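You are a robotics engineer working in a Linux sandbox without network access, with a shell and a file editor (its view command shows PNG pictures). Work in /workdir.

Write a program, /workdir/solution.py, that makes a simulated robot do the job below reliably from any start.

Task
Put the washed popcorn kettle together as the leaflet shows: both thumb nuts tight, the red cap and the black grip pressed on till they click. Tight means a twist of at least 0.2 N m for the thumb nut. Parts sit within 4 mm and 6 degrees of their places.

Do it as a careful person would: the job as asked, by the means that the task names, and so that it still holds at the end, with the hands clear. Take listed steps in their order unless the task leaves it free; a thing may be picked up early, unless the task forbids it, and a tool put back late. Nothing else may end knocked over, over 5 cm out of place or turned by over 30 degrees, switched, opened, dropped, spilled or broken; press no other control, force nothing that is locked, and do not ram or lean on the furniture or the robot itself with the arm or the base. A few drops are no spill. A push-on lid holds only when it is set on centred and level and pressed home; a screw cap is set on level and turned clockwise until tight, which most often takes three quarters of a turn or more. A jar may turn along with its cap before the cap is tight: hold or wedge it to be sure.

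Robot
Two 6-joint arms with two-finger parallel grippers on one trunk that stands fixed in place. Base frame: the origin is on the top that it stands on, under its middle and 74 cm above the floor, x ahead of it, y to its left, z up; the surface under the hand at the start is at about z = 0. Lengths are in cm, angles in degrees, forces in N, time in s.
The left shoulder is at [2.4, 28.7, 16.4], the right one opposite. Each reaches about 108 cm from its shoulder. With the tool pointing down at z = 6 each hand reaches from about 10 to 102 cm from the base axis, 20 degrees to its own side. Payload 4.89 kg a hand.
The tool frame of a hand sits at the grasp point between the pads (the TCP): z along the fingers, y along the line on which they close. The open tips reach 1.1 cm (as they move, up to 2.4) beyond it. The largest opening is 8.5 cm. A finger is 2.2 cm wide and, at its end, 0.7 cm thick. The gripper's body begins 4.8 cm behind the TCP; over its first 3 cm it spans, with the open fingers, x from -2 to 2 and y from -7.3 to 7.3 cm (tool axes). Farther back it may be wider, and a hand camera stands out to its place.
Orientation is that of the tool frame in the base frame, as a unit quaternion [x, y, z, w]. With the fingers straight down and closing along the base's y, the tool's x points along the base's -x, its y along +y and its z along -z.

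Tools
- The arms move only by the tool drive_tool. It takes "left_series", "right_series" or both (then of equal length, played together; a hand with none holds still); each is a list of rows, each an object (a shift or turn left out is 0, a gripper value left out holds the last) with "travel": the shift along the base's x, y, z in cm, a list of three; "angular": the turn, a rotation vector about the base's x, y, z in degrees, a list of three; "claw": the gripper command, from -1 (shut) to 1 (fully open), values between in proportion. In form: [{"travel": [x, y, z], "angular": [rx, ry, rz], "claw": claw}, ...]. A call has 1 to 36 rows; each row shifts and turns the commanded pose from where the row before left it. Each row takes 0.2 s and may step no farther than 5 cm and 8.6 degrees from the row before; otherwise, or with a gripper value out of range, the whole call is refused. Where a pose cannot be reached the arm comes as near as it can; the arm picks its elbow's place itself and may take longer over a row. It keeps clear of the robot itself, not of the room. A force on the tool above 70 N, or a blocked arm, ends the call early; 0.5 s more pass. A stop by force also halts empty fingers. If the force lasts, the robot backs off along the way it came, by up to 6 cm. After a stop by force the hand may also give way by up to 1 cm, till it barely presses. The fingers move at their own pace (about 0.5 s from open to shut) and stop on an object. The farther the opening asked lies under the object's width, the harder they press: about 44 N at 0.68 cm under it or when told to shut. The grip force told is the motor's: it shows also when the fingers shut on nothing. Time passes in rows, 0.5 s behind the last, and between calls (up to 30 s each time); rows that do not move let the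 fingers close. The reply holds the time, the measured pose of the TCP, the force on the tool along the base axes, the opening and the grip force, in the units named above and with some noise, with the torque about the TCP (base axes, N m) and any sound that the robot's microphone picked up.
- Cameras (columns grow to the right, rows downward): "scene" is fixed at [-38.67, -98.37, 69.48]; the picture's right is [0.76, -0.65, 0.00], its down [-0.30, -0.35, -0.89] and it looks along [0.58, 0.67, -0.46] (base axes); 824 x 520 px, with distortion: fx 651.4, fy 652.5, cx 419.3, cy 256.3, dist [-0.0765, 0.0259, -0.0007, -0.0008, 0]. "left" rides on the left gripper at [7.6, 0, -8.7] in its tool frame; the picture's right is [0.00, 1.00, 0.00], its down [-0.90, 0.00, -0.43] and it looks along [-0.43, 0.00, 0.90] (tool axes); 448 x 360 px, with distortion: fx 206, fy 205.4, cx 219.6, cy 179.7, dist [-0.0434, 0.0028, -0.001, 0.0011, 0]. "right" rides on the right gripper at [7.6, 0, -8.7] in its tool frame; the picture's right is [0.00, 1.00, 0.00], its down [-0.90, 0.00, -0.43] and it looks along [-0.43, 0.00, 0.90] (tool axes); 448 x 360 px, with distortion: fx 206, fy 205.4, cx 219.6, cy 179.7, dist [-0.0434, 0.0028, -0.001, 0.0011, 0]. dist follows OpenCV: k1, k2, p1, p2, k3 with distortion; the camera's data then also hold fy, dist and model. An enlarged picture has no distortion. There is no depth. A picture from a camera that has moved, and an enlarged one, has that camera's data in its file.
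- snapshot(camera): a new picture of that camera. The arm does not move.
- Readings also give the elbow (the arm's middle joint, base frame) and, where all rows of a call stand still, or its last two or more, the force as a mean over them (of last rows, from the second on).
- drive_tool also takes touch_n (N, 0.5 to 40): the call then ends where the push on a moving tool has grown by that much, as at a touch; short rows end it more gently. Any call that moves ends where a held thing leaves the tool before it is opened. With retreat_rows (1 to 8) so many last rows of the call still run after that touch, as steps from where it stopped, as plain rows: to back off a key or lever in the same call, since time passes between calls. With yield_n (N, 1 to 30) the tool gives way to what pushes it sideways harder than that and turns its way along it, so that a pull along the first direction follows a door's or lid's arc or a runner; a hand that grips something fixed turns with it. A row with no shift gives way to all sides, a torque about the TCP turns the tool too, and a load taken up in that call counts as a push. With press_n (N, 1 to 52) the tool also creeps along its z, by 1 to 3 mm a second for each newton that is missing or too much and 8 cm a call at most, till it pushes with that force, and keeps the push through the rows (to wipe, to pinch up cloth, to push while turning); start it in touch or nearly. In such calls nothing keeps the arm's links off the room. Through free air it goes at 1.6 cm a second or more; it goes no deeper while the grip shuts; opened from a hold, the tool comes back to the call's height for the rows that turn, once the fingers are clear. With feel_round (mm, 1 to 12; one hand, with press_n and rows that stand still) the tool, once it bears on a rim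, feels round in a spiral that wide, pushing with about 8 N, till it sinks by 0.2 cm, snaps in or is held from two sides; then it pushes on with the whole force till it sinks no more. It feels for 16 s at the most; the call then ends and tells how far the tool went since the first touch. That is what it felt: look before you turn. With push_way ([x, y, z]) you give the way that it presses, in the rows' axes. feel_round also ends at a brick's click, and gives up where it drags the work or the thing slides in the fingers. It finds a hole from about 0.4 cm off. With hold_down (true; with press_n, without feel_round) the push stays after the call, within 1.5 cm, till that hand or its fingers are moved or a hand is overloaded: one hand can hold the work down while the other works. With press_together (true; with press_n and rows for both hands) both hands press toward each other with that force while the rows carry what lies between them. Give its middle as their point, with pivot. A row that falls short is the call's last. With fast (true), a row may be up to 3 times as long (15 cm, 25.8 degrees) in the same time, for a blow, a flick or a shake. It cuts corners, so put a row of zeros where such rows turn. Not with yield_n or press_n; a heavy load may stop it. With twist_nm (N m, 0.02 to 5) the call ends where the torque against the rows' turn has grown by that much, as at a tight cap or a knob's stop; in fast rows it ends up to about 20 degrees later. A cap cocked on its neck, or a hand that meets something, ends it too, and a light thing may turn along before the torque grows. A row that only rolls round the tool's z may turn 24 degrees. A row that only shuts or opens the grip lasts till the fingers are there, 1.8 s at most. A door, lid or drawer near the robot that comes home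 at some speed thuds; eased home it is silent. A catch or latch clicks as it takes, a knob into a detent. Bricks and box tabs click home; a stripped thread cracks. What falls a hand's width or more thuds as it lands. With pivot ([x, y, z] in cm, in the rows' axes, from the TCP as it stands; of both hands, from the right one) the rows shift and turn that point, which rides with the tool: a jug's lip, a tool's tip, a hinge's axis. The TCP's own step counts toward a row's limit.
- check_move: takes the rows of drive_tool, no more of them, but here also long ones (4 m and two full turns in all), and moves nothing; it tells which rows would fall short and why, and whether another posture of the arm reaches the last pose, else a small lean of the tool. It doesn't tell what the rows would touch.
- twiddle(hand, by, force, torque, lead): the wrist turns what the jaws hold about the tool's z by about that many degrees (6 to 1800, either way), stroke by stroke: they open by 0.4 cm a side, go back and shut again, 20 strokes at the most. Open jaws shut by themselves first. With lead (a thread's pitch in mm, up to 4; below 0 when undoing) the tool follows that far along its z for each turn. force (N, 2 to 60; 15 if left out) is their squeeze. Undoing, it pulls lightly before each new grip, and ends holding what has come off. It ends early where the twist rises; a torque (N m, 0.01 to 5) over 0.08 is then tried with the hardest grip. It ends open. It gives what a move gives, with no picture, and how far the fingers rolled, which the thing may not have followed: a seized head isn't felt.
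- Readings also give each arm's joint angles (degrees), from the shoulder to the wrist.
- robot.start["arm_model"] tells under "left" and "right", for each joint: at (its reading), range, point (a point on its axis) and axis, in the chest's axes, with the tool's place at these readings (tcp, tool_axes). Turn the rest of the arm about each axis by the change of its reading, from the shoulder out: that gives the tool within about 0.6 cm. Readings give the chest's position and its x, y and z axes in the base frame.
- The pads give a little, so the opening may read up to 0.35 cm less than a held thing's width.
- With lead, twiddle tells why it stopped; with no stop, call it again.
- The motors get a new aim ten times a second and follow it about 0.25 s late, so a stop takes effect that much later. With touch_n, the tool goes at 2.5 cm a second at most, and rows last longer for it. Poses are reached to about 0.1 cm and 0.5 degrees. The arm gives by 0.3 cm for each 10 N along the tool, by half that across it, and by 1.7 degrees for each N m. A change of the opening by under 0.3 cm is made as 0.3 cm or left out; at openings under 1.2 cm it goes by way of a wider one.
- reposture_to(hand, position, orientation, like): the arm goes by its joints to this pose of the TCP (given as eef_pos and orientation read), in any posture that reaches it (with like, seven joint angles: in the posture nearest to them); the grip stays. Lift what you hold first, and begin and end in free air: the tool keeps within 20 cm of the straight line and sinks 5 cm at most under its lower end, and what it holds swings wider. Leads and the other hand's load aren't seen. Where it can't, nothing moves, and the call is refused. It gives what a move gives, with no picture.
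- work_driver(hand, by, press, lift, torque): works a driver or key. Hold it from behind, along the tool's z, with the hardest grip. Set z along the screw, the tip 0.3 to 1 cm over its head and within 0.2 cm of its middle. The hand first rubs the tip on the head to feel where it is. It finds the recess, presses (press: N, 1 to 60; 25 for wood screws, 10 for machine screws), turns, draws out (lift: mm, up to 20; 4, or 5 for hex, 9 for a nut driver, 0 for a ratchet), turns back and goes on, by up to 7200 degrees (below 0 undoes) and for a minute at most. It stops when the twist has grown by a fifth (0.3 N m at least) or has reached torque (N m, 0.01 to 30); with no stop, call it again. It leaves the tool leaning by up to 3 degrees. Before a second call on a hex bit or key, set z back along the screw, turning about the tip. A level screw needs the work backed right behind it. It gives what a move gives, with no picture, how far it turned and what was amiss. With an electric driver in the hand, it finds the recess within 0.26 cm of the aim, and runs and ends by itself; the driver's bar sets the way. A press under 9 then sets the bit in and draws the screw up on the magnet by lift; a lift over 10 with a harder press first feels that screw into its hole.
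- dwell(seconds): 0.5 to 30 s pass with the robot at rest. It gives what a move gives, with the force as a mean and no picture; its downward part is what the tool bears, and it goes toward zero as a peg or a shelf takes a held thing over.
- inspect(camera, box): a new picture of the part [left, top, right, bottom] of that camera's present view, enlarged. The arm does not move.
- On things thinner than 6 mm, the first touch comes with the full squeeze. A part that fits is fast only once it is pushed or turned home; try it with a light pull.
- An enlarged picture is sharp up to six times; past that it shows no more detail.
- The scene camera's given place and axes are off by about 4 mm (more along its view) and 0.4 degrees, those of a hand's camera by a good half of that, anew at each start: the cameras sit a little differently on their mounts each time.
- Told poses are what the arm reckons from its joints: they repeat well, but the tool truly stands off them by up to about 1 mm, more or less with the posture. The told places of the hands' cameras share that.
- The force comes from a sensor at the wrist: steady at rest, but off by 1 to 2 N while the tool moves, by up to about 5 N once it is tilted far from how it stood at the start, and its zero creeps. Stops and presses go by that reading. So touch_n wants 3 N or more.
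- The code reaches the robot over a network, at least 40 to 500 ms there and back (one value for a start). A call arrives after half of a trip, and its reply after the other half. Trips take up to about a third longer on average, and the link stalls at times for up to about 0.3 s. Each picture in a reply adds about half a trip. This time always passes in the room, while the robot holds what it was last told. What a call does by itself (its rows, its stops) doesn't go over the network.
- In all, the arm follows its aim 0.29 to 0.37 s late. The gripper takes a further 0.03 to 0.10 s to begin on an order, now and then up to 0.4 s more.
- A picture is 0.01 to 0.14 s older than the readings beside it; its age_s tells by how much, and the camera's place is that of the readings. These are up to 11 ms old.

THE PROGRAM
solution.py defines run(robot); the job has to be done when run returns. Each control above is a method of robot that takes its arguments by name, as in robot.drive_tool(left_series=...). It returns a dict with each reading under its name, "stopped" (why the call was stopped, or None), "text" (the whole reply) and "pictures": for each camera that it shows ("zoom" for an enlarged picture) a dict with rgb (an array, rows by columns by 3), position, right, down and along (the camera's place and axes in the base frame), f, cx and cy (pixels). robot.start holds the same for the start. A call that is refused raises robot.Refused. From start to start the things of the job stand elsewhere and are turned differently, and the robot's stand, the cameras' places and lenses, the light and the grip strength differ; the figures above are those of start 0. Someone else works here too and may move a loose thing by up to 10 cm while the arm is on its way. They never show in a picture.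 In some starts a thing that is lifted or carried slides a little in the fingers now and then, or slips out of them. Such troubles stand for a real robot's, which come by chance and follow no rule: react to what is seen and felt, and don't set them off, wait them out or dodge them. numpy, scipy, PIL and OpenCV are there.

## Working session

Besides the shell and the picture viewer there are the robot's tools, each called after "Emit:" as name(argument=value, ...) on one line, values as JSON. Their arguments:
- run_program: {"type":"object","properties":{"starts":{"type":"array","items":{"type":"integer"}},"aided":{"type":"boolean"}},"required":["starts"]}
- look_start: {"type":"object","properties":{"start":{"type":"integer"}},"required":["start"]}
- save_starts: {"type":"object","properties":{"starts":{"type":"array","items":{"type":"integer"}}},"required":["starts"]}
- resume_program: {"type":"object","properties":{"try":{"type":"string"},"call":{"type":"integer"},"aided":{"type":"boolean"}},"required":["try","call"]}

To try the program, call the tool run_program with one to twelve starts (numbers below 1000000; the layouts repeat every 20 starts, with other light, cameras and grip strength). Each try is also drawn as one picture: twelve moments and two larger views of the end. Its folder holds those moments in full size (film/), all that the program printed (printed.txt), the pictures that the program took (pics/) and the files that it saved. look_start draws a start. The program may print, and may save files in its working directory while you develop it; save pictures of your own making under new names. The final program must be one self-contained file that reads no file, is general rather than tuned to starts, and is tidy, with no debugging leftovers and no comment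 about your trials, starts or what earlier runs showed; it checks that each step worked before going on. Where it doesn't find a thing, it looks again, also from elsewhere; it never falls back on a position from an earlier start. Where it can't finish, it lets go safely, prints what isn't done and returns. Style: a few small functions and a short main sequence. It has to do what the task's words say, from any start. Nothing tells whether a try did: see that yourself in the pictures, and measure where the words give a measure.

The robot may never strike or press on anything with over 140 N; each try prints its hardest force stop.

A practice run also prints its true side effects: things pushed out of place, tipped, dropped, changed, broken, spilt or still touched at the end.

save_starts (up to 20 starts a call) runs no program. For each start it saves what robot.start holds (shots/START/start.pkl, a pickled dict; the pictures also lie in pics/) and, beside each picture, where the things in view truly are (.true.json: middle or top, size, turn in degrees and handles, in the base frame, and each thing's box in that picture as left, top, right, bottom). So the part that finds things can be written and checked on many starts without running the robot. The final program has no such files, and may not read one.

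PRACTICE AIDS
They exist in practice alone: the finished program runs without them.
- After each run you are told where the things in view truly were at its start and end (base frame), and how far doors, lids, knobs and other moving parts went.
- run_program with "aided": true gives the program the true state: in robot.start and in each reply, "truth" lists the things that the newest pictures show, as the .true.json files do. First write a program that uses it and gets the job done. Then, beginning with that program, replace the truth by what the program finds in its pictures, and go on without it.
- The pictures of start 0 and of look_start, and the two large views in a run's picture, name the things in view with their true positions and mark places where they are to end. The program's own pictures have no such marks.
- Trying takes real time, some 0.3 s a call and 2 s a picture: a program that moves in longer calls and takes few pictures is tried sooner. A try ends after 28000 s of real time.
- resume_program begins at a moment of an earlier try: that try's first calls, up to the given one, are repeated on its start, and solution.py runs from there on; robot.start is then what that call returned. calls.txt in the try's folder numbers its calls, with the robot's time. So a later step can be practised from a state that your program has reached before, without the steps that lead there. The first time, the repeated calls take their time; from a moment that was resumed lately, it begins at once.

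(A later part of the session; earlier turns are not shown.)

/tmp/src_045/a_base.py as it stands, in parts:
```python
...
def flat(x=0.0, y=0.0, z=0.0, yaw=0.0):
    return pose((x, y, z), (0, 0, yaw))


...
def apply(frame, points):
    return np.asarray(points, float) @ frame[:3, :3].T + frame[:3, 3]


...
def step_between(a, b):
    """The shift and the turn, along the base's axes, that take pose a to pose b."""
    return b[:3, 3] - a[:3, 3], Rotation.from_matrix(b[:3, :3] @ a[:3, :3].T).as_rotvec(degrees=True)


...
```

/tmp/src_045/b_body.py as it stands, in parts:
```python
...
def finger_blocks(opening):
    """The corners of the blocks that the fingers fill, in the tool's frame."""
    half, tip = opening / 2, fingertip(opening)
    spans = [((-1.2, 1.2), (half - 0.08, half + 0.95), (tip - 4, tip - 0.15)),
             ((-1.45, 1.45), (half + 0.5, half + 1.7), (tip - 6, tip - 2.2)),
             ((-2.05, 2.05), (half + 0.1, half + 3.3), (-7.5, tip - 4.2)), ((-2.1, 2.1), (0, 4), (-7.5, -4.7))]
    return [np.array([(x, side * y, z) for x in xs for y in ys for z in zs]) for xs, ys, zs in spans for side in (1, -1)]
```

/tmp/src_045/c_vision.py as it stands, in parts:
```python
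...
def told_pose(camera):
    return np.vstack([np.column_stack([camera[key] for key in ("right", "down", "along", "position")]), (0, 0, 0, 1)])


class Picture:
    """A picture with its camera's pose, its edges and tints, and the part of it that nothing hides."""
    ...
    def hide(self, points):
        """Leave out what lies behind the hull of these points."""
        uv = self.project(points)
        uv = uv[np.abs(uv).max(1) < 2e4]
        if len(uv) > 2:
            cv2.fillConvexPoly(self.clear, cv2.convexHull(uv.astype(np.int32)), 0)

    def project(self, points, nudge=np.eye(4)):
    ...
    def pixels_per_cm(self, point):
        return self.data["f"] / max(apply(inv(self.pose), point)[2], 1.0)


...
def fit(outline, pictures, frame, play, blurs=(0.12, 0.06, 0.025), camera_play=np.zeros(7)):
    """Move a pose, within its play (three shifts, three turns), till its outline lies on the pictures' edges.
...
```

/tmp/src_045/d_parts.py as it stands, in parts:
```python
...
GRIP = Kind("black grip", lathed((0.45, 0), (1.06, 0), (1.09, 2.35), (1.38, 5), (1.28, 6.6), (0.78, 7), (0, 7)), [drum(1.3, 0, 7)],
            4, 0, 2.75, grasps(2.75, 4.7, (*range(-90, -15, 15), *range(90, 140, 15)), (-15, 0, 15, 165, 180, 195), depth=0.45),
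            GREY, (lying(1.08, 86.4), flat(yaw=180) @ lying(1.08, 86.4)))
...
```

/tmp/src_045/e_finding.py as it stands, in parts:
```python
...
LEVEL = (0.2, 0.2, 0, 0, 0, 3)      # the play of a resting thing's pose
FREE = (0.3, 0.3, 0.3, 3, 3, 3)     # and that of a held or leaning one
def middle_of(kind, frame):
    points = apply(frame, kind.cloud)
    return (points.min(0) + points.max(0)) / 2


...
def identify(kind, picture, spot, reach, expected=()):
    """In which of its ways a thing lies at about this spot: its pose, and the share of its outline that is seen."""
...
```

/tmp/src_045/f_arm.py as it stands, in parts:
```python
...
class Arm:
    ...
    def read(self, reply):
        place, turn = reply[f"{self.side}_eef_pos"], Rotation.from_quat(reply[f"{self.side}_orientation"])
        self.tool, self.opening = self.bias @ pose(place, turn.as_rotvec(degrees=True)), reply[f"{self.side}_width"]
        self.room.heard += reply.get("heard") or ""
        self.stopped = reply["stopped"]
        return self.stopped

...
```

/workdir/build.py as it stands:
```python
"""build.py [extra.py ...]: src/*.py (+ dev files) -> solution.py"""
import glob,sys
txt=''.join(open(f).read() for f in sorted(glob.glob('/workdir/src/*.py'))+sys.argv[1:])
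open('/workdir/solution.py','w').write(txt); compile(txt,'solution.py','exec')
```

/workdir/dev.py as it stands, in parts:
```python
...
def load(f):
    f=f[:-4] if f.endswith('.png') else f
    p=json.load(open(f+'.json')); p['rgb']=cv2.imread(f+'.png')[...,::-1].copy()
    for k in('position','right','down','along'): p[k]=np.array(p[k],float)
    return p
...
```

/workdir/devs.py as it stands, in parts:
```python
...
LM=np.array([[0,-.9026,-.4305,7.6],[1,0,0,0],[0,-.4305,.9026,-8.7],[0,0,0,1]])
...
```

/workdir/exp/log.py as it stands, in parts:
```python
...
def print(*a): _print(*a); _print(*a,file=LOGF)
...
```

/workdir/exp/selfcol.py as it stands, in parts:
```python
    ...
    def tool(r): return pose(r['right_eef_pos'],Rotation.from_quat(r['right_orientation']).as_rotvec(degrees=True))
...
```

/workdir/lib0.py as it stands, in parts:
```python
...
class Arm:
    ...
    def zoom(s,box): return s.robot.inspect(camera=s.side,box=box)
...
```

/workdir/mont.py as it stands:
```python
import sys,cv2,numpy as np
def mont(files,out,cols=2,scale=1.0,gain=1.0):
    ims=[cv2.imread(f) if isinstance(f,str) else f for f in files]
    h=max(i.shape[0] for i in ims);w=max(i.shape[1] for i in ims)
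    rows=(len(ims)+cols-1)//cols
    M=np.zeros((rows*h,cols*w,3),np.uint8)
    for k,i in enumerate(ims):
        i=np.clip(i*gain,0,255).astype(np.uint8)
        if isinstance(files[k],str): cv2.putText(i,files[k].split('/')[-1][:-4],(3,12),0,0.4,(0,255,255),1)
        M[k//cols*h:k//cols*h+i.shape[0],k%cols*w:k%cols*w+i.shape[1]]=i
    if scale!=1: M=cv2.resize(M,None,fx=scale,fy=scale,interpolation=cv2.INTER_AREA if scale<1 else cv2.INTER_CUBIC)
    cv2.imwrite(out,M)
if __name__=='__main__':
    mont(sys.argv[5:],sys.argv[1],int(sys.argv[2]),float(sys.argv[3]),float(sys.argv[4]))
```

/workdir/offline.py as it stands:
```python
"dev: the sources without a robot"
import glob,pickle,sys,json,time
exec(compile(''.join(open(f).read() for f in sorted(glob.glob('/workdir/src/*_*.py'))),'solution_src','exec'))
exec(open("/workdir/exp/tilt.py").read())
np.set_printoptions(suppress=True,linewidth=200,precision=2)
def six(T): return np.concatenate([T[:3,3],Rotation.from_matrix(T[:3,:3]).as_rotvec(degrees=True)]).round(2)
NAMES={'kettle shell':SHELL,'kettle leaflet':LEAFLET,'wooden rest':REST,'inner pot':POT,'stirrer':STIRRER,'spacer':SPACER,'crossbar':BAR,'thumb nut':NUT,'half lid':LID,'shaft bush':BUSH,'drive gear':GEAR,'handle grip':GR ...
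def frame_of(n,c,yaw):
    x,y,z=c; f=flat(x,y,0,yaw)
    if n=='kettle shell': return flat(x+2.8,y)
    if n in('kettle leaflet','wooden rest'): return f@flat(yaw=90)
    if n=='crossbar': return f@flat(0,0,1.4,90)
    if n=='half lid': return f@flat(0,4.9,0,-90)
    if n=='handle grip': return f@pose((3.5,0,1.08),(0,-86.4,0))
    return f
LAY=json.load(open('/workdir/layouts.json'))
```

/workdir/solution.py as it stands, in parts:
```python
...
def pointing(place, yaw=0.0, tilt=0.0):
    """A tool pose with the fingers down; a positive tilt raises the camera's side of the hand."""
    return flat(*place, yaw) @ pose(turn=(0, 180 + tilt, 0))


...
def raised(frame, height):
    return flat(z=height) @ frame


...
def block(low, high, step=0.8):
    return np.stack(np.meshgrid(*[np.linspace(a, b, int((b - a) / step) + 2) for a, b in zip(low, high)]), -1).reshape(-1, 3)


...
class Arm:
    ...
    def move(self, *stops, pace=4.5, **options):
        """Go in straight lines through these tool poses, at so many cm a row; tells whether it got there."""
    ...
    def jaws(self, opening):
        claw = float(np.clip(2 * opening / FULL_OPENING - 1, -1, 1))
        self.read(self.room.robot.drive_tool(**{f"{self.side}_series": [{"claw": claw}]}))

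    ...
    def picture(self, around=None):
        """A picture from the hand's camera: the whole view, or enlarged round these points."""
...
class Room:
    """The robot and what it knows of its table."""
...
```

View /tmp/m.png

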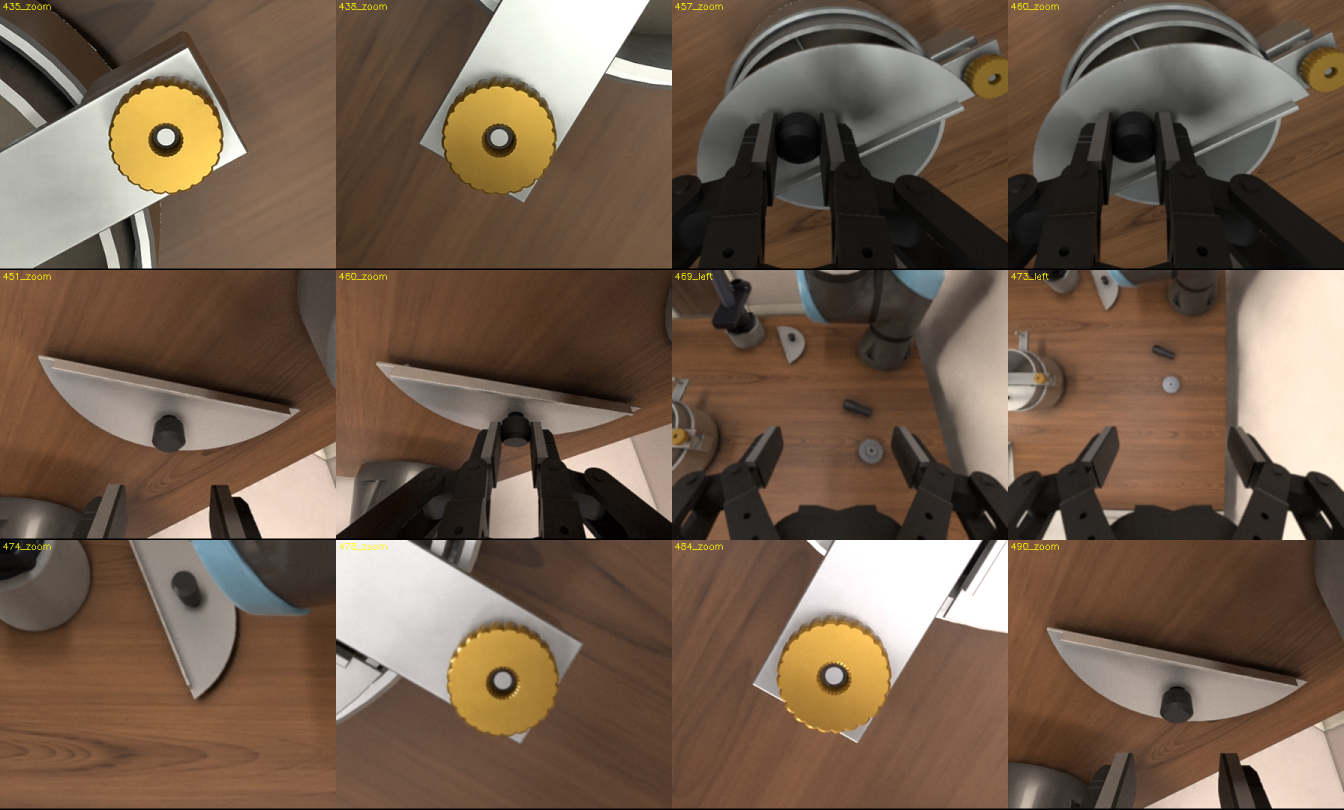

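Emit:
run_program(starts=[191,192,193,194,195,196,197,198])

```text
start 191: the program ran to its end; ended at 1163 s after 627 calls; force stops 0; side effects: none; picture: runs/046_start191/film.png
truly, at the start (base frame, cm): inner pot middle [59.0, 28.5, 4.1], turned -178.0 degrees; stirrer middle [22.0, -18.9, 6.3], turned 0.0 degrees; crossbar middle [42.8, -24.7, 1.7], turned -84.0 degrees; spacer middle [46.1, -45.6, 0.8], turned -107.0 degrees; half lid middle [8.5, 13.5, 1.5], turned -2.0 degrees; spacer middle [24.7, -30.9, 0.8], turned 104.0 degrees; half lid middle [36.6, 31.8, 1.5], turned -76.0 degrees; shaft bush middle [40.6, -43.0, 0.7], turned -11.0 degrees; drive gear middle [34.4, 45.7, 0.8], turned -83.0 degrees; thumb nut middle [22.9, -39.4, 0.8], turned -114.0 degrees; thumb nut middle [33.1, -17.0, 0.8], turned -7.0 degrees; shaft cap middle [29.8, -34.9, 0.9], turned -76.0 degrees; handle grip middle [19.1, 36.6, 1.3], turned 96.0 degrees; kettle leaflet middle [61.7, -19.8, 13.3], turned -82.0 degrees; wooden rest middle [42.8, -24.7, 0.7], turned -84.0 degrees; pod stand leaflet middle [88.6, 32.0, 13.3], turned 90.0 degrees
truly, at the end (base frame, cm): inner pot middle [34.9, 2.8, 6.3], turned 171.0 degrees; stirrer middle [34.9, 2.9, 8.8], turned -1.0 degrees; crossbar middle [35.0, 2.9, 10.8], turned -90.0 degrees; spacer middle [34.8, -7.5, 9.8], turned 7.0 degrees; half lid middle [39.8, 2.9, 11.2], turned 90.0 degrees; half lid middle [30.0, 2.9, 11.2], turned -91.0 degrees; shaft bush middle [34.9, 2.9, 11.8], turned 52.0 degrees; drive gear middle [34.9, 2.9, 13.3], turned -91.0 degrees; thumb nut middle [34.9, -7.4, 11.8], turned 102.0 degrees; thumb nut middle [35.0, 13.4, 11.8], turned 32.0 degrees; shaft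 cap middle [34.9, 2.9, 15.0], turned -165.0 degrees; handle grip middle [22.0, 3.0, 10.3], turned 56.0 degrees
drive gear: the left arm did not get there: stopped in row 12 (left hand): the held thing left the tool; the commanded pose is now the measured one
The kettle is put together.

start 192: the program ran to its end; ended at 1212 s after 641 calls; force stops 0; side effects: none; picture: runs/046_start192/film.png
truly, at the start (base frame, cm): inner pot middle [56.6, 25.3, 4.1], turned -22.0 degrees; crossbar middle [44.8, -22.7, 1.7], turned -85.0 degrees; spacer middle [46.9, 2.1, 0.8], turned -106.0 degrees; half lid middle [11.8, 27.8, 1.5], turned -137.0 degrees; spacer middle [36.4, -19.6, 0.8], turned -103.0 degrees; half lid middle [36.7, 26.5, 1.5], turned -76.0 degrees; shaft bush middle [37.2, -28.9, 0.7], turned -167.0 degrees; drive gear middle [20.4, 47.3, 0.8], turned -150.0 degrees; thumb nut middle [30.4, -40.7, 0.8], turned 173.0 degrees; thumb nut middle [30.9, -35.4, 0.8], turned 139.0 degrees; shaft cap middle [23.5, -41.9, 0.9], turned -173.0 degrees; handle grip middle [37.7, 44.8, 1.3], turned 61.0 degrees; kettle leaflet middle [63.2, -24.4, 13.3], turned -92.0 degrees; wooden rest middle [44.8, -22.7, 0.7], turned -85.0 degrees; kettle shell middle [32.2, 3.0, 6.2], turned -90.0 degrees; decaf pod carton middle [85.5, -19.0, 5.0], turned 95.0 degrees
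truly, at the end (base frame, cm): inner pot middle [35.0, 3.0, 6.3], turned 8.0 degrees; stirrer middle [34.9, 3.0, 8.8], turned -180.0 degrees; crossbar middle [35.0, 3.0, 10.8], turned -90.0 degrees; spacer middle [34.9, -7.4, 9.8], turned -129.0 degrees; half lid middle [39.8, 2.9, 11.2], turned 90.0 degrees; spacer middle [35.1, 13.4, 9.8], turned -42.0 degrees; half lid middle [30.0, 3.0, 11.2], turned -91.0 degrees; shaft bush middle [35.0, 2.9, 11.8], turned -136.0 degrees; drive gear middle [34.9, 3.0, 13.3], turned -180.0 degrees; thumb nut middle [35.0, 13.4, 11.8], turned 73.0 degrees; thumb nut middle [34.9, -7.4, 11.8], turned 15.0 degrees; shaft cap middle [34.9, 3.0, 15.0], turned 98.0 degrees; handle grip middle [22.0, 3.0, 10.3], turned -23.0 degrees
black grip: it sits askew
The kettle is put together.

start 193: the program ran to its end; ended at 1206 s after 646 calls; force stops 0; side effects: none; picture: runs/046_start193/film.png
truly, at the start (base frame, cm): inner pot middle [62.8, 13.2, 4.1], turned 111.0 degrees; stirrer middle [29.2, -31.1, 6.3], turned -75.0 degrees; crossbar middle [45.5, -34.0, 1.7], turned -90.0 degrees; spacer middle [37.9, -57.7, 0.8], turned -49.0 degrees; half lid middle [10.0, 17.2, 1.5], turned 79.0 degrees; spacer middle [27.5, -43.7, 0.8], turned -39.0 degrees; half lid middle [34.8, 16.9, 1.5], turned -57.0 degrees; shaft bush middle [14.0, -48.5, 0.7], turned 65.0 degrees; drive gear middle [41.7, 32.0, 0.8], turned 136.0 degrees; thumb nut middle [12.3, -16.1, 0.8], turned -18.0 degrees; thumb nut middle [45.2, -54.5, 0.8], turned 155.0 degrees; shaft cap middle [21.4, -49.5, 0.9], turned -13.0 degrees; handle grip middle [20.3, 23.3, 1.3], turned -6.0 degrees; kettle shell middle [32.2, -7.0,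 6.2], turned -90.0 degrees
truly, at the end (base frame, cm): inner pot middle [34.9, -7.0, 6.3], turned 81.0 degrees; stirrer middle [34.9, -7.0, 8.8], turned -91.0 degrees; crossbar middle [34.9, -7.0, 10.8], turned 90.0 degrees; spacer middle [34.9, -17.4, 9.8], turned 71.0 degrees; half lid middle [39.9, -7.1, 11.2], turned 89.0 degrees; half lid middle [30.0, -6.9, 11.2], turned -91.0 degrees; drive gear middle [34.9, -7.0, 13.3], turned 89.0 degrees; thumb nut middle [34.9, -17.5, 11.8], turned -87.0 degrees; shaft cap middle [34.9, -7.0, 15.0], turned -87.0 degrees; handle grip middle [21.9, -7.0, 10.3], turned 78.0 degrees
The kettle is put together.

start 194: the program ran to its end; ended at 1185 s after 603 calls; force stops 0; side effects: none; picture: runs/046_start194/film.png
truly, at the start (base frame, cm): inner pot middle [49.9, 8.7, 4.1], turned -83.0 degrees; stirrer middle [26.2, -31.2, 6.3], turned 87.0 degrees; crossbar middle [43.4, -32.9, 1.7], turned -89.0 degrees; spacer middle [14.8, -27.7, 0.8], turned -39.0 degrees; half lid middle [10.3, 26.6, 1.5], turned -102.0 degrees; spacer middle [26.5, -53.3, 0.8], turned 118.0 degrees; half lid middle [23.5, 20.4, 1.5], turned -80.0 degrees; shaft bush middle [25.5, -44.9, 0.7], turned 0.0 degrees; drive gear middle [31.6, 36.1, 0.8], turned 98.0 degrees; thumb nut middle [32.6, -47.4, 0.8], turned 146.0 degrees; thumb nut middle [9.0, -14.5, 0.8], turned -143.0 degrees; shaft cap middle [31.2, -42.8, 0.9], turned 79.0 degrees; handle grip middle [48.2, 29.1, 1.3], turned 7.0 degrees; kettle leaflet middle [59.1, -39.8, 13.3], turned -92.0 degrees; wooden rest middle [43.4, -32.9, 0.7], turned -89.0 degrees; kettle shell middle [27.2, -7.0, 6.2], turned -90.0 degrees
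truly, at the end (base frame, cm): inner pot middle [30.0, -7.1, 6.3], turned -113.0 degrees; stirrer middle [30.0, -7.0, 8.8], turned -1.0 degrees; crossbar middle [30.0, -7.0, 10.8], turned 89.0 degrees; spacer middle [29.9, -17.4, 9.8], turned -127.0 degrees; half lid middle [25.0, -7.1, 11.2], turned -90.0 degrees; half lid middle [35.0, -7.0, 11.2], turned 90.0 degrees; shaft bush middle [30.0, -7.1, 11.8], turned -36.0 degrees; drive gear middle [30.1, -7.0, 13.3], turned 178.0 degrees; thumb nut middle [30.0, 3.4, 11.8], turned 63.0 degrees; thumb nut middle [29.9, -17.4, 11.8], turned 146.0 degrees; shaft cap middle [30.0, -7.0, 15.0], turned -12.0 degrees; handle grip middle [16.9, -7.0, 10.3], turned 75.0 degrees
drive gear: it is not where it was seen
The kettle is put together.

start 195: the program ran to its end; ended at 1201 s after 620 calls; force stops 0; side effects: none; picture: runs/046_start195/film.png
truly, at the start (base frame, cm): inner pot middle [51.5, 27.2, 4.1], turned -155.0 degrees; stirrer middle [30.6, -25.8, 6.3], turned -85.0 degrees; crossbar middle [47.0, -24.3, 1.7], turned -85.0 degrees; spacer middle [36.7, -47.6, 0.8], turned 105.0 degrees; half lid middle [24.0, 32.4, 1.5], turned 100.0 degrees; spacer middle [8.1, -6.5, 0.8], turned 89.0 degrees; half lid middle [10.2, 22.5, 1.5], turned -109.0 degrees; shaft bush middle [40.5, -36.8, 0.7], turned -31.0 degrees; drive gear middle [44.7, 43.6, 0.8], turned 93.0 degrees; thumb nut middle [15.2, -33.5, 0.8], turned -155.0 degrees; thumb nut middle [33.9, -38.3, 0.8], turned 34.0 degrees; shaft cap middle [5.8, -19.1, 0.9], turned 171.0 degrees; kettle leaflet middle [63.8, -26.7, 13.3], turned -90.0 degrees; wooden rest middle [47.0, -24.3, 0.7], turned -85.0 degrees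; kettle shell middle [32.2, 3.0, 6.2], turned -90.0 degrees; pod stand leaflet middle [88.6, 32.0, 13.3], turned 90.0 degrees
truly, at the end (base frame, cm): inner pot middle [35.0, 3.0, 6.3], turned -110.0 degrees; stirrer middle [35.0, 3.0, 8.8], turned -90.0 degrees; crossbar middle [34.9, 3.0, 10.8], turned -90.0 degrees; half lid middle [30.0, 3.0, 11.2], turned -91.0 degrees; half lid middle [40.0, 2.9, 11.2], turned 90.0 degrees; shaft bush middle [35.0, 3.0, 11.8], turned 39.0 degrees; drive gear middle [35.0, 3.0, 13.3], turned 180.0 degrees; thumb nut middle [34.9, -7.4, 11.8], turned 44.0 degrees; thumb nut middle [35.0, 13.4, 11.8], turned -80.0 degrees; shaft cap middle [35.0, 3.0, 15.0], turned 80.0 degrees; handle grip middle [22.0, 3.0, 10.3], turned -69.0 degrees
drive gear: it is not where it was seen
The kettle is put together.

start 196: the program ran to its end; ended at 1318 s after 736 calls; force stops 0; side effects: none; picture: runs/046_start196/film.png
truly, at the start (base frame, cm): inner pot middle [50.9, 29.6, 4.1], turned -98.0 degrees; stirrer middle [31.1, -22.8, 6.3], turned 64.0 degrees; crossbar middle [45.5, -24.0, 1.7], turned -90.0 degrees; spacer middle [6.9, -22.7, 0.8], turned -30.0 degrees; spacer middle [42.6, -39.6, 0.8], turned 40.0 degrees; half lid middle [32.3, 26.3, 1.5], turned -84.0 degrees; shaft bush middle [36.4, -41.4, 0.7], turned 170.0 degrees; drive gear middle [22.7, 44.7, 0.8], turned -16.0 degrees; thumb nut middle [50.6, -42.3, 0.8], turned 136.0 degrees; thumb nut middle [49.7, -49.5, 0.8], turned 130.0 degrees; shaft cap middle [10.4, -14.5, 0.9], turned 4.0 degrees; handle grip middle [32.3, 40.7, 1.3], turned 165.0 degrees; kettle leaflet middle [64.2, -25.0, 13.3], turned -88.0 degrees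; wooden rest middle [45.5, -24.0, 0.7], turned -90.0 degrees; pod stand leaflet middle [88.6, 32.0, 13.3], turned 90.0 degrees; kettle shell middle [32.2, 3.0, 6.2], turned -90.0 degrees
truly, at the end (base frame, cm): inner pot middle [34.9, 2.9, 6.3], turned -98.0 degrees; stirrer middle [34.9, 3.0, 8.8], turned 90.0 degrees; crossbar middle [35.0, 3.0, 10.8], turned -90.0 degrees; spacer middle [34.9, -7.3, 9.8], turned 167.0 degrees; half lid middle [39.9, 2.9, 11.2], turned 90.0 degrees; half lid middle [30.0, 3.1, 11.2], turned -90.0 degrees; shaft bush middle [34.9, 3.0, 11.8], turned 94.0 degrees; drive gear middle [34.9, 3.0, 13.3], turned 0.0 degrees; thumb nut middle [35.0, 13.4, 11.8], turned 159.0 degrees; thumb nut middle [34.9, -7.4, 11.8], turned 151.0 degrees; shaft cap middle [10.4, -14.5, 0.9], turned 4.0 degrees; handle grip middle [31.4, 13.5, 1.3], turned -101.0 degrees
half lid: the left arm did not get there: stopped in row 5 (left hand): the held thing left the tool; the commanded pose is now the measured one
black grip: it does not go onto its seat
black grip: no hand gets to it
black grip: no hand gets to it
black grip: no hand gets to it
black grip: no hand gets to it
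black grip: no hand gets to it
black grip: no hand gets to it
black grip: no hand gets to it
black grip: no hand gets to it
black grip: no hand gets to it
black grip: no hand gets to it
black grip: no hand gets to it
black grip: no hand gets to it
black grip: no hand gets to it
Stopped: the black grip could not be fitted. Not done: black grip, red cap.

start 197: the program ran to its end; ended at 1381 s after 699 calls; force stops 0; side effects: none; picture: runs/046_start197/film.png
truly, at the start (base frame, cm): inner pot middle [47.6, 31.3, 4.1], turned -13.0 degrees; stirrer middle [26.1, -20.1, 6.3], turned -33.0 degrees; crossbar middle [45.5, -24.0, 1.7], turned -90.0 degrees; spacer middle [38.8, -25.7, 0.8], turned -179.0 degrees; half lid middle [8.3, 17.5, 1.5], turned 159.0 degrees; spacer middle [37.4, -40.3, 0.8], turned -51.0 degrees; half lid middle [30.4, 28.1, 1.5], turned -69.0 degrees; shaft bush middle [8.1, -0.1, 0.7], turned 141.0 degrees; drive gear middle [18.7, 41.7, 0.8], turned 81.0 degrees; thumb nut middle [27.4, -38.2, 0.8], turned -137.0 degrees; shaft cap middle [32.9, -39.4, 0.9], turned -31.0 degrees; handle grip middle [37.2, 52.1, 1.3], turned -86.0 degrees; kettle leaflet middle [63.9, -24.0, 13.3], turned -90.0 degrees; wooden rest middle [45.5, -24.0, 0.7], turned -90.0 degrees; kettle shell middle [32.2, 3.0, 6.2], turned -90.0 degrees; pod stand leaflet middle [88.6, 32.0, 13.3], turned 90.0 degrees
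truly, at the end (base frame, cm): inner pot middle [35.0, 3.0, 6.3], turned -44.0 degrees; stirrer middle [35.0, 3.0, 8.8], turned -1.0 degrees; crossbar middle [35.0, 3.0, 10.8], turned -90.0 degrees; half lid middle [40.0, 2.9, 11.2], turned 91.0 degrees; half lid middle [30.0, 3.0, 11.2], turned -91.0 degrees; shaft bush middle [35.0, 3.0, 11.8], turned 168.0 degrees; drive gear middle [35.0, 3.0, 13.3], turned 180.0 degrees; thumb nut middle [35.0, 13.4, 11.8], turned 125.0 degrees; thumb nut middle [34.8, -7.4, 11.8], turned 94.0 degrees; shaft cap middle [35.0, 3.0, 15.0], turned -107.0 degrees; handle grip middle [21.9, 3.1, 10.3], turned 72.0 degrees
inner pot: the fingers did not get it
inner pot: it is not where it was seen
half lid: the left arm did not get there: stopped in row 4 (left hand): the held thing left the tool; the commanded pose is now the measured one
The kettle is put together.

start 198: the program ran to its end; ended at 1260 s after 635 calls; force stops 0; side effects: none; picture: runs/046_start198/film.png
truly, at the start (base frame, cm): inner pot middle [48.9, 24.6, 4.1], turned -2.0 degrees; stirrer middle [24.1, -23.3, 6.3], turned 81.0 degrees; crossbar middle [46.9, -25.1, 1.7], turned -83.0 degrees; spacer middle [37.5, -21.6, 0.8], turned -114.0 degrees; half lid middle [14.9, 23.4, 1.5], turned -175.0 degrees; spacer middle [38.8, -15.8, 0.8], turned 163.0 degrees; half lid middle [30.3, 26.3, 1.5], turned -105.0 degrees; shaft bush middle [37.2, -41.1, 0.7], turned -92.0 degrees; thumb nut middle [38.4, -45.7, 0.8], turned -12.0 degrees; thumb nut middle [25.9, -36.9, 0.8], turned 147.0 degrees; handle grip middle [47.0, 50.3, 1.3], turned -72.0 degrees; kettle leaflet middle [63.0, -25.4, 13.3], turned -89.0 degrees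; wooden rest middle [46.9, -25.1, 0.7], turned -83.0 degrees; pod stand leaflet middle [88.6, 32.0, 13.3], turned 90.0 degrees; kettle shell middle [32.2, 3.0, 6.2], turned -90.0 degrees; decaf pod carton middle [85.5, -19.0, 5.0], turned 95.0 degrees
truly, at the end (base frame, cm): inner pot middle [35.0, 3.0, 6.3], turned 27.0 degrees; stirrer middle [35.0, 3.0, 8.8], turned 90.0 degrees; crossbar middle [35.0, 3.1, 10.8], turned 90.0 degrees; half lid middle [39.9, 2.9, 11.2], turned 90.0 degrees; half lid middle [30.1, 3.0, 11.2], turned -90.0 degrees; drive gear middle [35.0, 3.0, 13.3], turned 0.0 degrees; thumb nut middle [35.0, 13.4, 11.8], turned -109.0 degrees; thumb nut middle [34.9, -7.4, 11.8], turned 38.0 degrees; shaft cap middle [35.0, 3.0, 15.0], turned 161.0 degrees; handle grip middle [22.0, 3.0, 10.3], turned 52.0 degrees
black grip: the left arm did not get there: stopped in row 4 (left hand): the held thing left the tool; the commanded pose is now the measured one
The kettle is put together.
```

```bash
cd /workdir && cat > /tmp/tab.py <<'E'
import glob,sys,json
sys.path.insert(0,'/workdir')
from mont import mont
def table(run):
    run='/workdir/runs/'+run
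    calls=[(int(l.split()[0]),l.split()[-1]) for l in open(run+'/calls.txt') if l.split()[0].isdigit()]
    files=sorted([f for f in glob.glob(run+'/pics/*.png') if '/000_' not in f],key=lambda f:int(f.split('/')[-1].split('_')[0]))
    P=[n for n,k in calls if k in('snapshot','inspect')]
    return list(zip(P[-len(files):],files))
E
python3 - <<'E'
exec(open('/tmp/tab.py').read())
T=table('046_start196')[-28:]
for n,f in T:
    d=json.load(open(f[:-4]+'.json')); print(n,f.split('/')[-1],d['position'],d['along'])
mont([f for n,f in T[3:19]],'/tmp/m.png',4,.75,1.3)
E
```

```text
507 556_zoom.png [32.67, 4.46, 30.97] [0.1517, -0.0959, -0.9837]
508 557_zoom.png [32.67, 4.46, 30.96] [0.1516, -0.0959, -0.9838]
512 561_zoom.png [30.75, 36.41, 15.6] [-0.4467, 0.469, -0.7619]
520 570_zoom.png [29.49, 37.71, 8.76] [-0.451, 0.4661, -0.7612]
525 575_zoom.png [43.31, -1.97, 27.85] [-0.56, 0.3261, -0.7616]
537 587_zoom.png [44.8, -2.84, 28.0] [-0.5602, 0.3262, -0.7614]
540 590_zoom.png [17.38, 3.14, 29.66] [0.2693, -0.0029, -0.963]
546 597_zoom.png [39.71, 38.77, 19.63] [-0.2718, 0.0709, -0.9597]
552 603_zoom.png [35.24, 39.9, 14.43] [-0.2706, 0.0708, -0.96]
557 608_zoom.png [28.47, 14.2, 20.41] [-0.4708, -0.8112, -0.3468]
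565 616_zoom.png [28.57, 14.19, 20.33] [-0.4784, -0.8111, -0.3364]
601 653_zoom.png [28.51, 14.17, 20.5] [-0.4772, -0.8079, -0.346]
711 765_left.png [39.93, 27.94, 35.43] [-0.4142, 0.0036, -0.9102]
715 769_left.png [40.89, 35.97, 49.16] [0.0069, 0.001, -1.0]
716 770_zoom.png [40.91, 35.94, 49.15] [0.0054, 0.0018, -1.0]
720 774_zoom.png [17.91, 0.67, 29.89] [0.2351, 0.1354, -0.9625]
721 775_zoom.png [17.94, 0.68, 29.9] [0.2344, 0.1351, -0.9627]
722 776_zoom.png [17.94, 0.68, 29.9] [0.2344, 0.1351, -0.9627]
723 777_zoom.png [17.94, 0.68, 29.9] [0.2344, 0.1351, -0.9627]
724 778_zoom.png [17.94, 0.68, 29.9] [0.2344, 0.1351, -0.9627]
725 779_zoom.png [17.94, 0.68, 29.9] [0.2344, 0.1351, -0.9627]
726 780_zoom.png [17.94, 0.68, 29.9] [0.2344, 0.1351, -0.9627]
727 781_zoom.png [17.94, 0.68, 29.9] [0.2344, 0.1351, -0.9627]
728 782_zoom.png [17.94, 0.68, 29.9] [0.2344, 0.1351, -0.9627]
729 784_zoom.png [17.94, 0.69, 29.9] [0.2344, 0.1351, -0.9627]
730 785_zoom.png [17.94, 0.68, 29.9] [0.2344, 0.1351, -0.9627]
731 786_zoom.png [17.94, 0.68, 29.9] [0.2344, 0.1351, -0.9627]
732 787_zoom.png [17.94, 0.68, 29.9] [0.2344, 0.1351, -0.9627]
```

View /tmp/m.png

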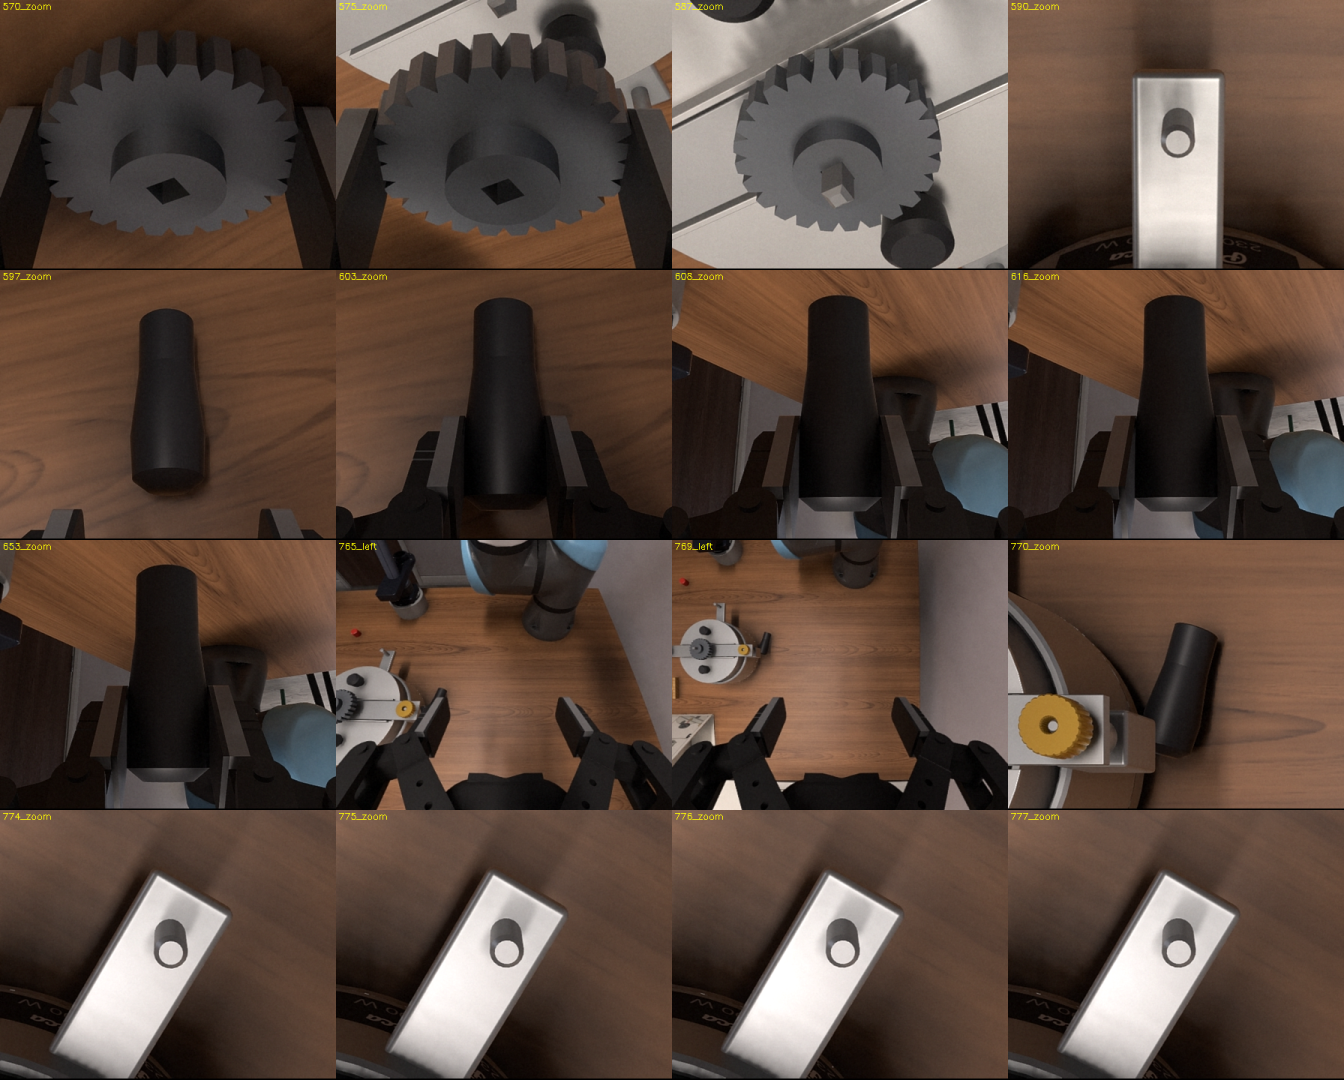

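```bash
cd /workdir && cp solution.py /tmp/solution_045.py && sed -n '546,604p;696,712p' runs/046_start196/calls.txt | sed 's/ s drive_tool//' | tr '\n' ';'; echo; cat > exp/r196.py <<'E'
np.set_printoptions(suppress=True,linewidth=200,precision=2)
def run(robot):
    print(robot.start['text'][:300])
    robot.start=dict(robot.start,pictures={a:robot.snapshot(camera=a)['pictures'][a] for a in ('left','right')})
    robot.start.update({k:v for k,v in robot.dwell(seconds=0.5).items() if k!='pictures'})
    room=Room(robot); r,l=room.arms; room.wall=66
    def truth(tag):
        d=robot.dwell(seconds=0.5); print(tag,d['left_eef_pos'],d['left_force'],d['left_wrist_torque'],d['left_width'])
        for u in robot.snapshot(camera='left')['truth']:
            if u['name'] in('handle grip',): print('    ',u['centre'],'tilt',u['tilt'],u.get('foot_top_z'))
    print(l.tool); truth('hover')
    r.jaws(8); r.move(pointing((30,-40,35),-90,0)); r.move(pointing((16,-17,17),-110,-45))
    T=l.aim
    for dz in (-2,-3.5,-3.8,-4.1,-4.4):
        ok=l.move(raised(T,dz),pace=.5,touch_n=5); truth('%s %s'%(dz,ok))
        if dz in(-3.5,-4.1) or not ok:
            box=block((20,1,7),(24,5,15),9); l.picture(box); r.picture(box)
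        if not ok: break
    l.move(T)
E
python3 build.py exp/r196.py; cat exp/sab.py | cut -c1-220; cat mock2.py | cut -c1-220
```

```text
546 1059.6 s inspect;547 1060.9;548 1064.5;549 1065.6;550 1066.8;551 1067.9;552 1068.0 s inspect;553 1068.3 s check_move;554 1069.5;555 1070.4 s check_move;556 1077.0;557 1077.1 s inspect;558 1079.3;559 1080.5;560 1082.0;561 1083.2;562 1084.6;563 1084.9 s check_move;564 1085.8;565 1086.0 s inspect;566 1088.2;567 1089.4;568 1091.0;569 1092.1;570 1093.1;571 1094.2;572 1095.3;573 1097.0;574 1098.2;575 1099.2;576 1100.3;577 1102.1;578 1103.2;579 1104.2;580 1105.3;581 1107.0;582 1108.1;583 1109.1;584 1110.2;585 1111.9;586 1113.1;587 1114.1;588 1115.2;589 1116.3;590 1117.5;591 1118.6;592 1120.4;593 1121.5;594 1122.5;595 1123.6;596 1125.3;597 1126.5;598 1127.8;599 1128.3 s check_move;600 1129.2;601 1129.3 s inspect;602 1131.6;603 1132.8;604 1134.3;696 1246.2;697 1247.4;698 1248.5;699 1250.2;700 1251.3;701 1252.3;702 1253.4;703 1255.2;704 1256.3;705 1257.7;706 1258.1 s check_move;707 1263.7;708 1265.3;709 1265.5 s check_move;710 1267.8;711 1268.0 s snapshot;712 1269.3;
def screw_down(room,nut): return True
_fit_on=fit_on; _fasten=fasten; RNG=np.random.default_rng()
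def fit_on(room,thing,find_seat):
    k=thing.kind; shell,leaflet,rest=room.things[0],room.things[1],next(t for t in room.things if t.kind is REST)
    try:
        if k is BUSH: raise SystemError
        if k in (LID,):
            r=k.width/2; s=RNG.choice([-1,1]); mode=RNG.choice(['strip','strip','beside','block'])
            if k in (GRIP,LID): mode='strip'
            xy={'strip':(-(0.5+r*RNG.uniform(.1,.8)),RNG.uniform(-3,3)),'beside':(-(0.6+r),RNG.uniform(-4,4)),'block':(-RNG.uniform(1.5,3),s*(7+RNG.choice([-1,1])*(0.5+r*RNG.uniform(.3,1.1))))}[mode]
            at=apply(rest.pose,(*xy,0)); rs=k.rests[RNG.integers(len(k.rests))] if mode=='beside' and k is not GEAR else k.rests[0]
            for yaw in RNG.uniform(0,360,8):
                goal=Seat(flat(*at[:2],2.0 if mode=='block' or k in(GRIP,LID) else 0.8,yaw)@centred(k,rs))
                opts=[(*o,goal) for o in grasp_options(room,thing,thing.pose,goal)]
                if opts:
                    say('##### SABOTAGE',k.name,mode,at.round(1))
                    with suppress(Trouble):
                        arm,_=take(thing,opts); place=hover(arm,goal); lower(arm,place,goal); release(arm,place); thing.pose=None
                    recover(room); break
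        _fit_on(room,thing,find_seat); say('##### OK',k.name)
    except Trouble as e:
        say('##### FAILED',k.name,e); thing.bad=True
        if thing.pose is None: room.things.remove(thing)
        if k is NUT: raise
def fasten(room,thing,action): pass
_fit_on2=fit_on
def fit_on(room,thing,find_seat):
    if thing.kind in (POT,STIRRER,BAR):
        with suppress(Trouble): take(thing,moves(room,thing,find_seat()))
        recover(room); say('##### PUT BACK',thing.kind.name,six(thing.pose))
    _fit_on2(room,thing,find_seat)
"dev: planning after random drops"
exec(open('/workdir/mock.py').read().split("if __name__")[0])
def sight(room,thing): return True
rng=np.random.default_rng(int(sys.argv[1]))
for n in map(int,sys.argv[2:]):
    LAYOUT=LAY[str(n%20)]; LOG=[]; room=Room(Mock()); marks,steps=steps_for(room)
    _f=find; find=lambda *a:None; Arm.travel=lambda s,g,*a:s.move(g); survey(room,*marks)
    room.things[-1].pose=flat(*marks[2].pose[:2,3],0,yaw_of(marks[2].pose))
    for a in room.arms: a.travel(a.park)
    for thing,find_seat,_ in steps:
        seat=find_seat(); k=thing.kind; start=thing.pose
        if len(k.rests)>1:
          for rep in range(2):
            others=cKDTree(np.vstack([STAND]+[apply(o.pose,o.kind.cloud) for o in room.things if o is not thing]))
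            while True:
                u=rng.uniform(0,1); xy=start[:2,3]*(1-u)+u*seat.place[:2,3]+rng.normal(0,7,2)
                rest=k.rests[rng.integers(1,len(k.rests))]
                if k is GEAR: rest=k.rests[2]
                thing.pose=flat(*xy,0,rng.uniform(0,360))@centred(k,rest)
                if others.query(apply(thing.pose,k.cloud))[0].min()>.3 and norm(xy-seat.place[:2,3])>9 and norm(xy-(6,-42))>10 and xy[1]>marks[0].pose[1,3]-62 and xy[0]<marks[1].pose[0,3]-11: break
            out='%d %-10s %s tilt %3.0f yaw %4.0f:'%(n,k.name,xy.round(),tilt_of(thing.pose),yaw_of(thing.pose@pose(turn=(0,-90,0))) if 30<tilt_of(thing.pose)<100 else 0); t0=time.time()
            for i in range(5):
                try: arm,tool,goal=next(moves(room,thing,seat)); opts=[0]
                except StopIteration as e: out+=' FAIL'; break
                hold=inv(tool)@thing.pose; place=placings(arm,thing,hold,goal)[0]
                out+=' %s%d/%d(%d)'%(arm.side[0],round(180-tilt_of(tool)),round(180-tilt_of(place@inv(hold))),len(opts))
                if goal is seat: out+=' SEAT'; break
                out+='->%s t%d'%(place[:2,3].round(),round(tilt_of(place))); thing.pose=goal.place
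            else: out+=' LOOP'
            print(out,'%.0fs'%(time.time()-t0),flush=True)
        thing.pose=seat.place
```

Emit:
resume_program(try="046_start196", call=557, aided=true)

```text
start 196: the program ran to its end; ended at 1102 s after 30 calls; force stops 0; side effects: pk grip is still touched; picture: runs/047_start196/film.png
truly, at the start (base frame, cm): inner pot middle [50.9, 29.6, 4.1], turned -98.0 degrees; stirrer middle [31.1, -22.8, 6.3], turned 64.0 degrees; crossbar middle [45.5, -24.0, 1.7], turned -90.0 degrees; spacer middle [6.9, -22.7, 0.8], turned -30.0 degrees; spacer middle [42.6, -39.6, 0.8], turned 40.0 degrees; half lid middle [32.3, 26.3, 1.5], turned -84.0 degrees; shaft bush middle [36.4, -41.4, 0.7], turned 170.0 degrees; drive gear middle [22.7, 44.7, 0.8], turned -16.0 degrees; thumb nut middle [50.6, -42.3, 0.8], turned 136.0 degrees; thumb nut middle [49.7, -49.5, 0.8], turned 130.0 degrees; shaft cap middle [10.4, -14.5, 0.9], turned 4.0 degrees; handle grip middle [32.3, 40.7, 1.3], turned 165.0 degrees; kettle leaflet middle [64.2, -25.0, 13.3], turned -88.0 degrees; wooden rest middle [45.5, -24.0, 0.7], turned -90.0 degrees; pod stand leaflet middle [88.6, 32.0, 13.3], turned 90.0 degrees; kettle shell middle [32.2, 3.0, 6.2], turned -90.0 degrees
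truly, at the end (base frame, cm): inner pot middle [34.9, 2.9, 6.3], turned -98.0 degrees; crossbar middle [35.0, 3.0, 10.8], turned -90.0 degrees; spacer middle [34.9, -7.3, 9.8], turned 167.0 degrees; half lid middle [30.0, 3.1, 11.2], turned -90.0 degrees; drive gear middle [34.9, 3.0, 13.3], turned 0.0 degrees; thumb nut middle [34.9, -7.4, 11.8], turned 151.0 degrees; shaft cap middle [10.4, -14.5, 0.9], turned 4.0 degrees; handle grip middle [22.0, 3.3, 16.5], turned 59.0 degrees; kettle shell middle [32.2, 3.0, 6.2], turned -90.0 degrees; wooden rest middle [45.5, -24.0, 0.7], turned -90.0 degrees
2.53 times; it has an f, cx and cy of its own
[[ 0.36  0.87 -0.35 22.68]
 [ 0.62 -0.5  -0.6   4.25]
 [-0.7  -0.   -0.72 19.36]
 [ 0.    0.    0.    1.  ]]
hover [22.68, 4.25, 19.36] [-2.0, -0.5, -1.1] [-0.02, -0.16, 0.15] 2.74
     [22.1, 3.2, 16.5] tilt 3 [12.9, 20.1]
-2 True [22.72, 4.26, 17.41] [-2.2, -0.3, -0.8] [-0.01, -0.2, 0.19] 2.74
     [22.1, 3.2, 14.5] tilt 3 [11.0, 18.1]
-3.5 True [22.72, 4.24, 15.94] [-2.4, -0.7, -0.8] [0.02, -0.21, 0.18] 2.74
     [22.1, 3.2, 13.1] tilt 3 [9.5, 16.6]
-3.8 True [22.7, 4.24, 15.58] [-2.0, -0.7, -0.9] [0.01, -0.18, 0.15] 2.74
     [22.1, 3.2, 12.7] tilt 3 [9.1, 16.3]
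-4.1 True [22.71, 4.24, 15.38] [-2.9, 0.2, 3.1] [0.01, -0.1, 0.15] 2.74
     [22.1, 3.2, 12.5] tilt 3 [9.0, 16.1]
-4.4 False [22.73, 4.24, 15.38] [-2.1, -0.7, -0.6] [-0.05, -0.19, 0.19] 2.66
     [22.1, 3.2, 12.5] tilt 3 [9.0, 16.1]
```

```bash
cd /workdir && python3 build.py && cat > /tmp/g1.py <<'E'
exec(open('/workdir/devr.py').read())
def files(run): return sorted([f[:-4] for f in glob.glob('/workdir/runs/%s/pics/*zoom.png'%run)],key=lambda f:int(f.split('/')[-1].split('_')[0]))
def P(f,mount=np.eye(4),bias=np.eye(4),opening=8.52):
    d=load(f); T=told_pose(d); p=Picture(d,bias@T@mount,np.zeros(2)); p.tool=bias@T@inv(LM)
    for b in finger_blocks(opening): p.hide(apply(p.tool,b))
    return p
F=files('046_start196')
cal=[f for f in F[:60] if abs(json.load(open(f+'.json'))['position'][2]-25.7)<.5]; res=[]
for fs in (cal[:16],cal[16:32]):
    ps=[P(f) for f in fs]; b=ps[0].pose
    fr,found=fit(shell_marks,ps,flat(35,3),(0.5,0.5,0.05,0,0,1),(0.25,0.12,0.06,0.03,0.015),camera_play=(0.3,0.3,0.3,0.4,0.4,0.4,0.5))
    res.append((fr,inv(b)@ps[0].pose))
bias=res[1][0]@inv(res[0][0]); mount=res[0][1]
pickle.dump((bias,mount,res[1][1],res[1][0]),open('/tmp/cal196.pkl','wb'))
D='/workdir/runs/046_start196/pics/%d_zoom'
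p=P(D%597,mount,bias,4.35); fr,f=identify(GRIP,p,flat(32.3,40.7,0,165),1); print(f,six(fr))
p=P(D%603,mount,bias,2.74); fr=fit(GRIP.outline,[p],fr,LEVEL)[0]; seen,f=fit(GRIP.outline,[p],fr,FREE); print('shut',f,six(inv(fr)@seen)); S=inv(p.tool)@seen
for n in (608,616,653):
    p=P(D%n,mount,bias,2.74); b=p.tool@S; now,f=fit(GRIP.outline,[p],b,FREE); f0=fit(GRIP.outline,[p],b,(1e-3,)*6)[1]
    moved=norm(p.project(apply(now,GRIP.cloud))-p.project(apply(b,GRIP.cloud)),axis=1)/p.pixels_per_cm(middle_of(GRIP,now))
    print(n,'%.2f->%.2f'%(f0,f),step_between(b,now),'median %.3f'%np.median(moved))
print('foot shifts of grips judged firm / slid in logged runs:')
import re
A=[]
for f in sorted(glob.glob('/workdir/runs/0[34]*/log.txt')):
    L=open(f).read().split('\n'); cur=''
    for i,l in enumerate(L):
        if '=====' in l: cur=l.split('=====')[1].split('[')[0].strip()
        if '  firm' in l and 'free' in L[i-1]:
            v=np.array(L[i-1].split('[')[1].split(']')[0].split(),float); A.append((cur,norm(v[:2])))
for k in sorted({a for a,_ in A}):
    x=np.array([b for a,b in A if a==k]); print(k,len(x),np.percentile(x,[50,90,97,100]))
E
python3 /tmp/g1.py; cut -c1-200 mock.py | head -28
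```

```text
0.7784090909090909 [ 28.93  41.55   1.08 115.38 -15.   122.87]
shut 0.8547008547008547 [ 0.02 -0.    0.01 -0.03  0.35 -0.  ]
608 0.44->0.98 (array([0.15, 0.25, 0.05]), array([ 1.48, -0.73, -0.  ])) median 0.047
616 0.41->0.98 (array([0.16, 0.26, 0.04]), array([ 1.58, -0.81,  0.  ])) median 0.049
653 0.39->0.99 (array([0.2 , 0.32, 0.06]), array([ 2.16, -1.26, -0.01])) median 0.062
foot shifts of grips judged firm / slid in logged runs:
black grip 49 [0.07 0.23 0.34 0.4 ]
crossbar 39 [0.04 0.05 0.07 0.09]
drive gear 43 [0.03 0.04 0.05 0.05]
half lid 109 [0.03 0.06 0.07 0.08]
inner pot 38 [0.02 0.04 0.05 0.06]
red cap 48 [0.03 0.06 0.07 0.11]
shaft bush 39 [0.04 0.06 0.07 0.08]
spacer 78 [0.03 0.05 0.06 0.07]
stirrer 38 [0.04 0.08 0.11 0.13]
thumb nut 83 [0.04 0.08 0.14 0.25]
"dev: kinematic dry run"
exec(open('/workdir/offline.py').read())
class Mock:
    class Refused(Exception): pass
    def __init__(s):
        s.T={'left':pointing((54,15.3,36.3)),'right':pointing((58.7,-41.8,29.5))}; s.w={'left':8.52,'right':8.52}; s.t=0
        p=pickle.load(open('/workdir/runs/007_start21/survey.pkl','rb'))[0]['pictures']; s.start=dict(s.rep(),pictures=p)
    def rep(s,**k):
        r=dict(stopped=None,text='every row is in reach'); r.update(k)
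        for a,T in s.T.items(): r.update({a+'_eef_pos':T[:3,3],a+'_orientation':Rotation.from_matrix(T[:3,:3]).as_quat(),a+'_width':s.w[a]})
        return r
    def check_move(s,**k):
        assert len(list(k.values())[0])<=36; return s.rep()
    def drive_tool(s,**k):
        for a in s.T:
            for row in k.get(a+'_series',[]):
                s.t+=.2
                if 'claw' in row: s.w[a]=4.26*(row['claw']+1)
                else:
                    assert norm(row['travel'])<=5 and norm(row['angular'])<=8.6
                    s.T[a]=stepped(s.T[a],np.array(row['travel']),row['angular'])
        s.t+=.8
        return s.rep(heard='snap' if 'press_n' in k else None)
    def twiddle(s,hand,**k): s.T[hand]=raised(s.T[hand],-.55); return s.rep(stopped='torque asked for',**{'fingers rolled':2150})
def look_closely(arm,thing): return True
def has_slid(arm): return False
def is_aslant(*a): return False
def close_on(arm,thing,tool):
```

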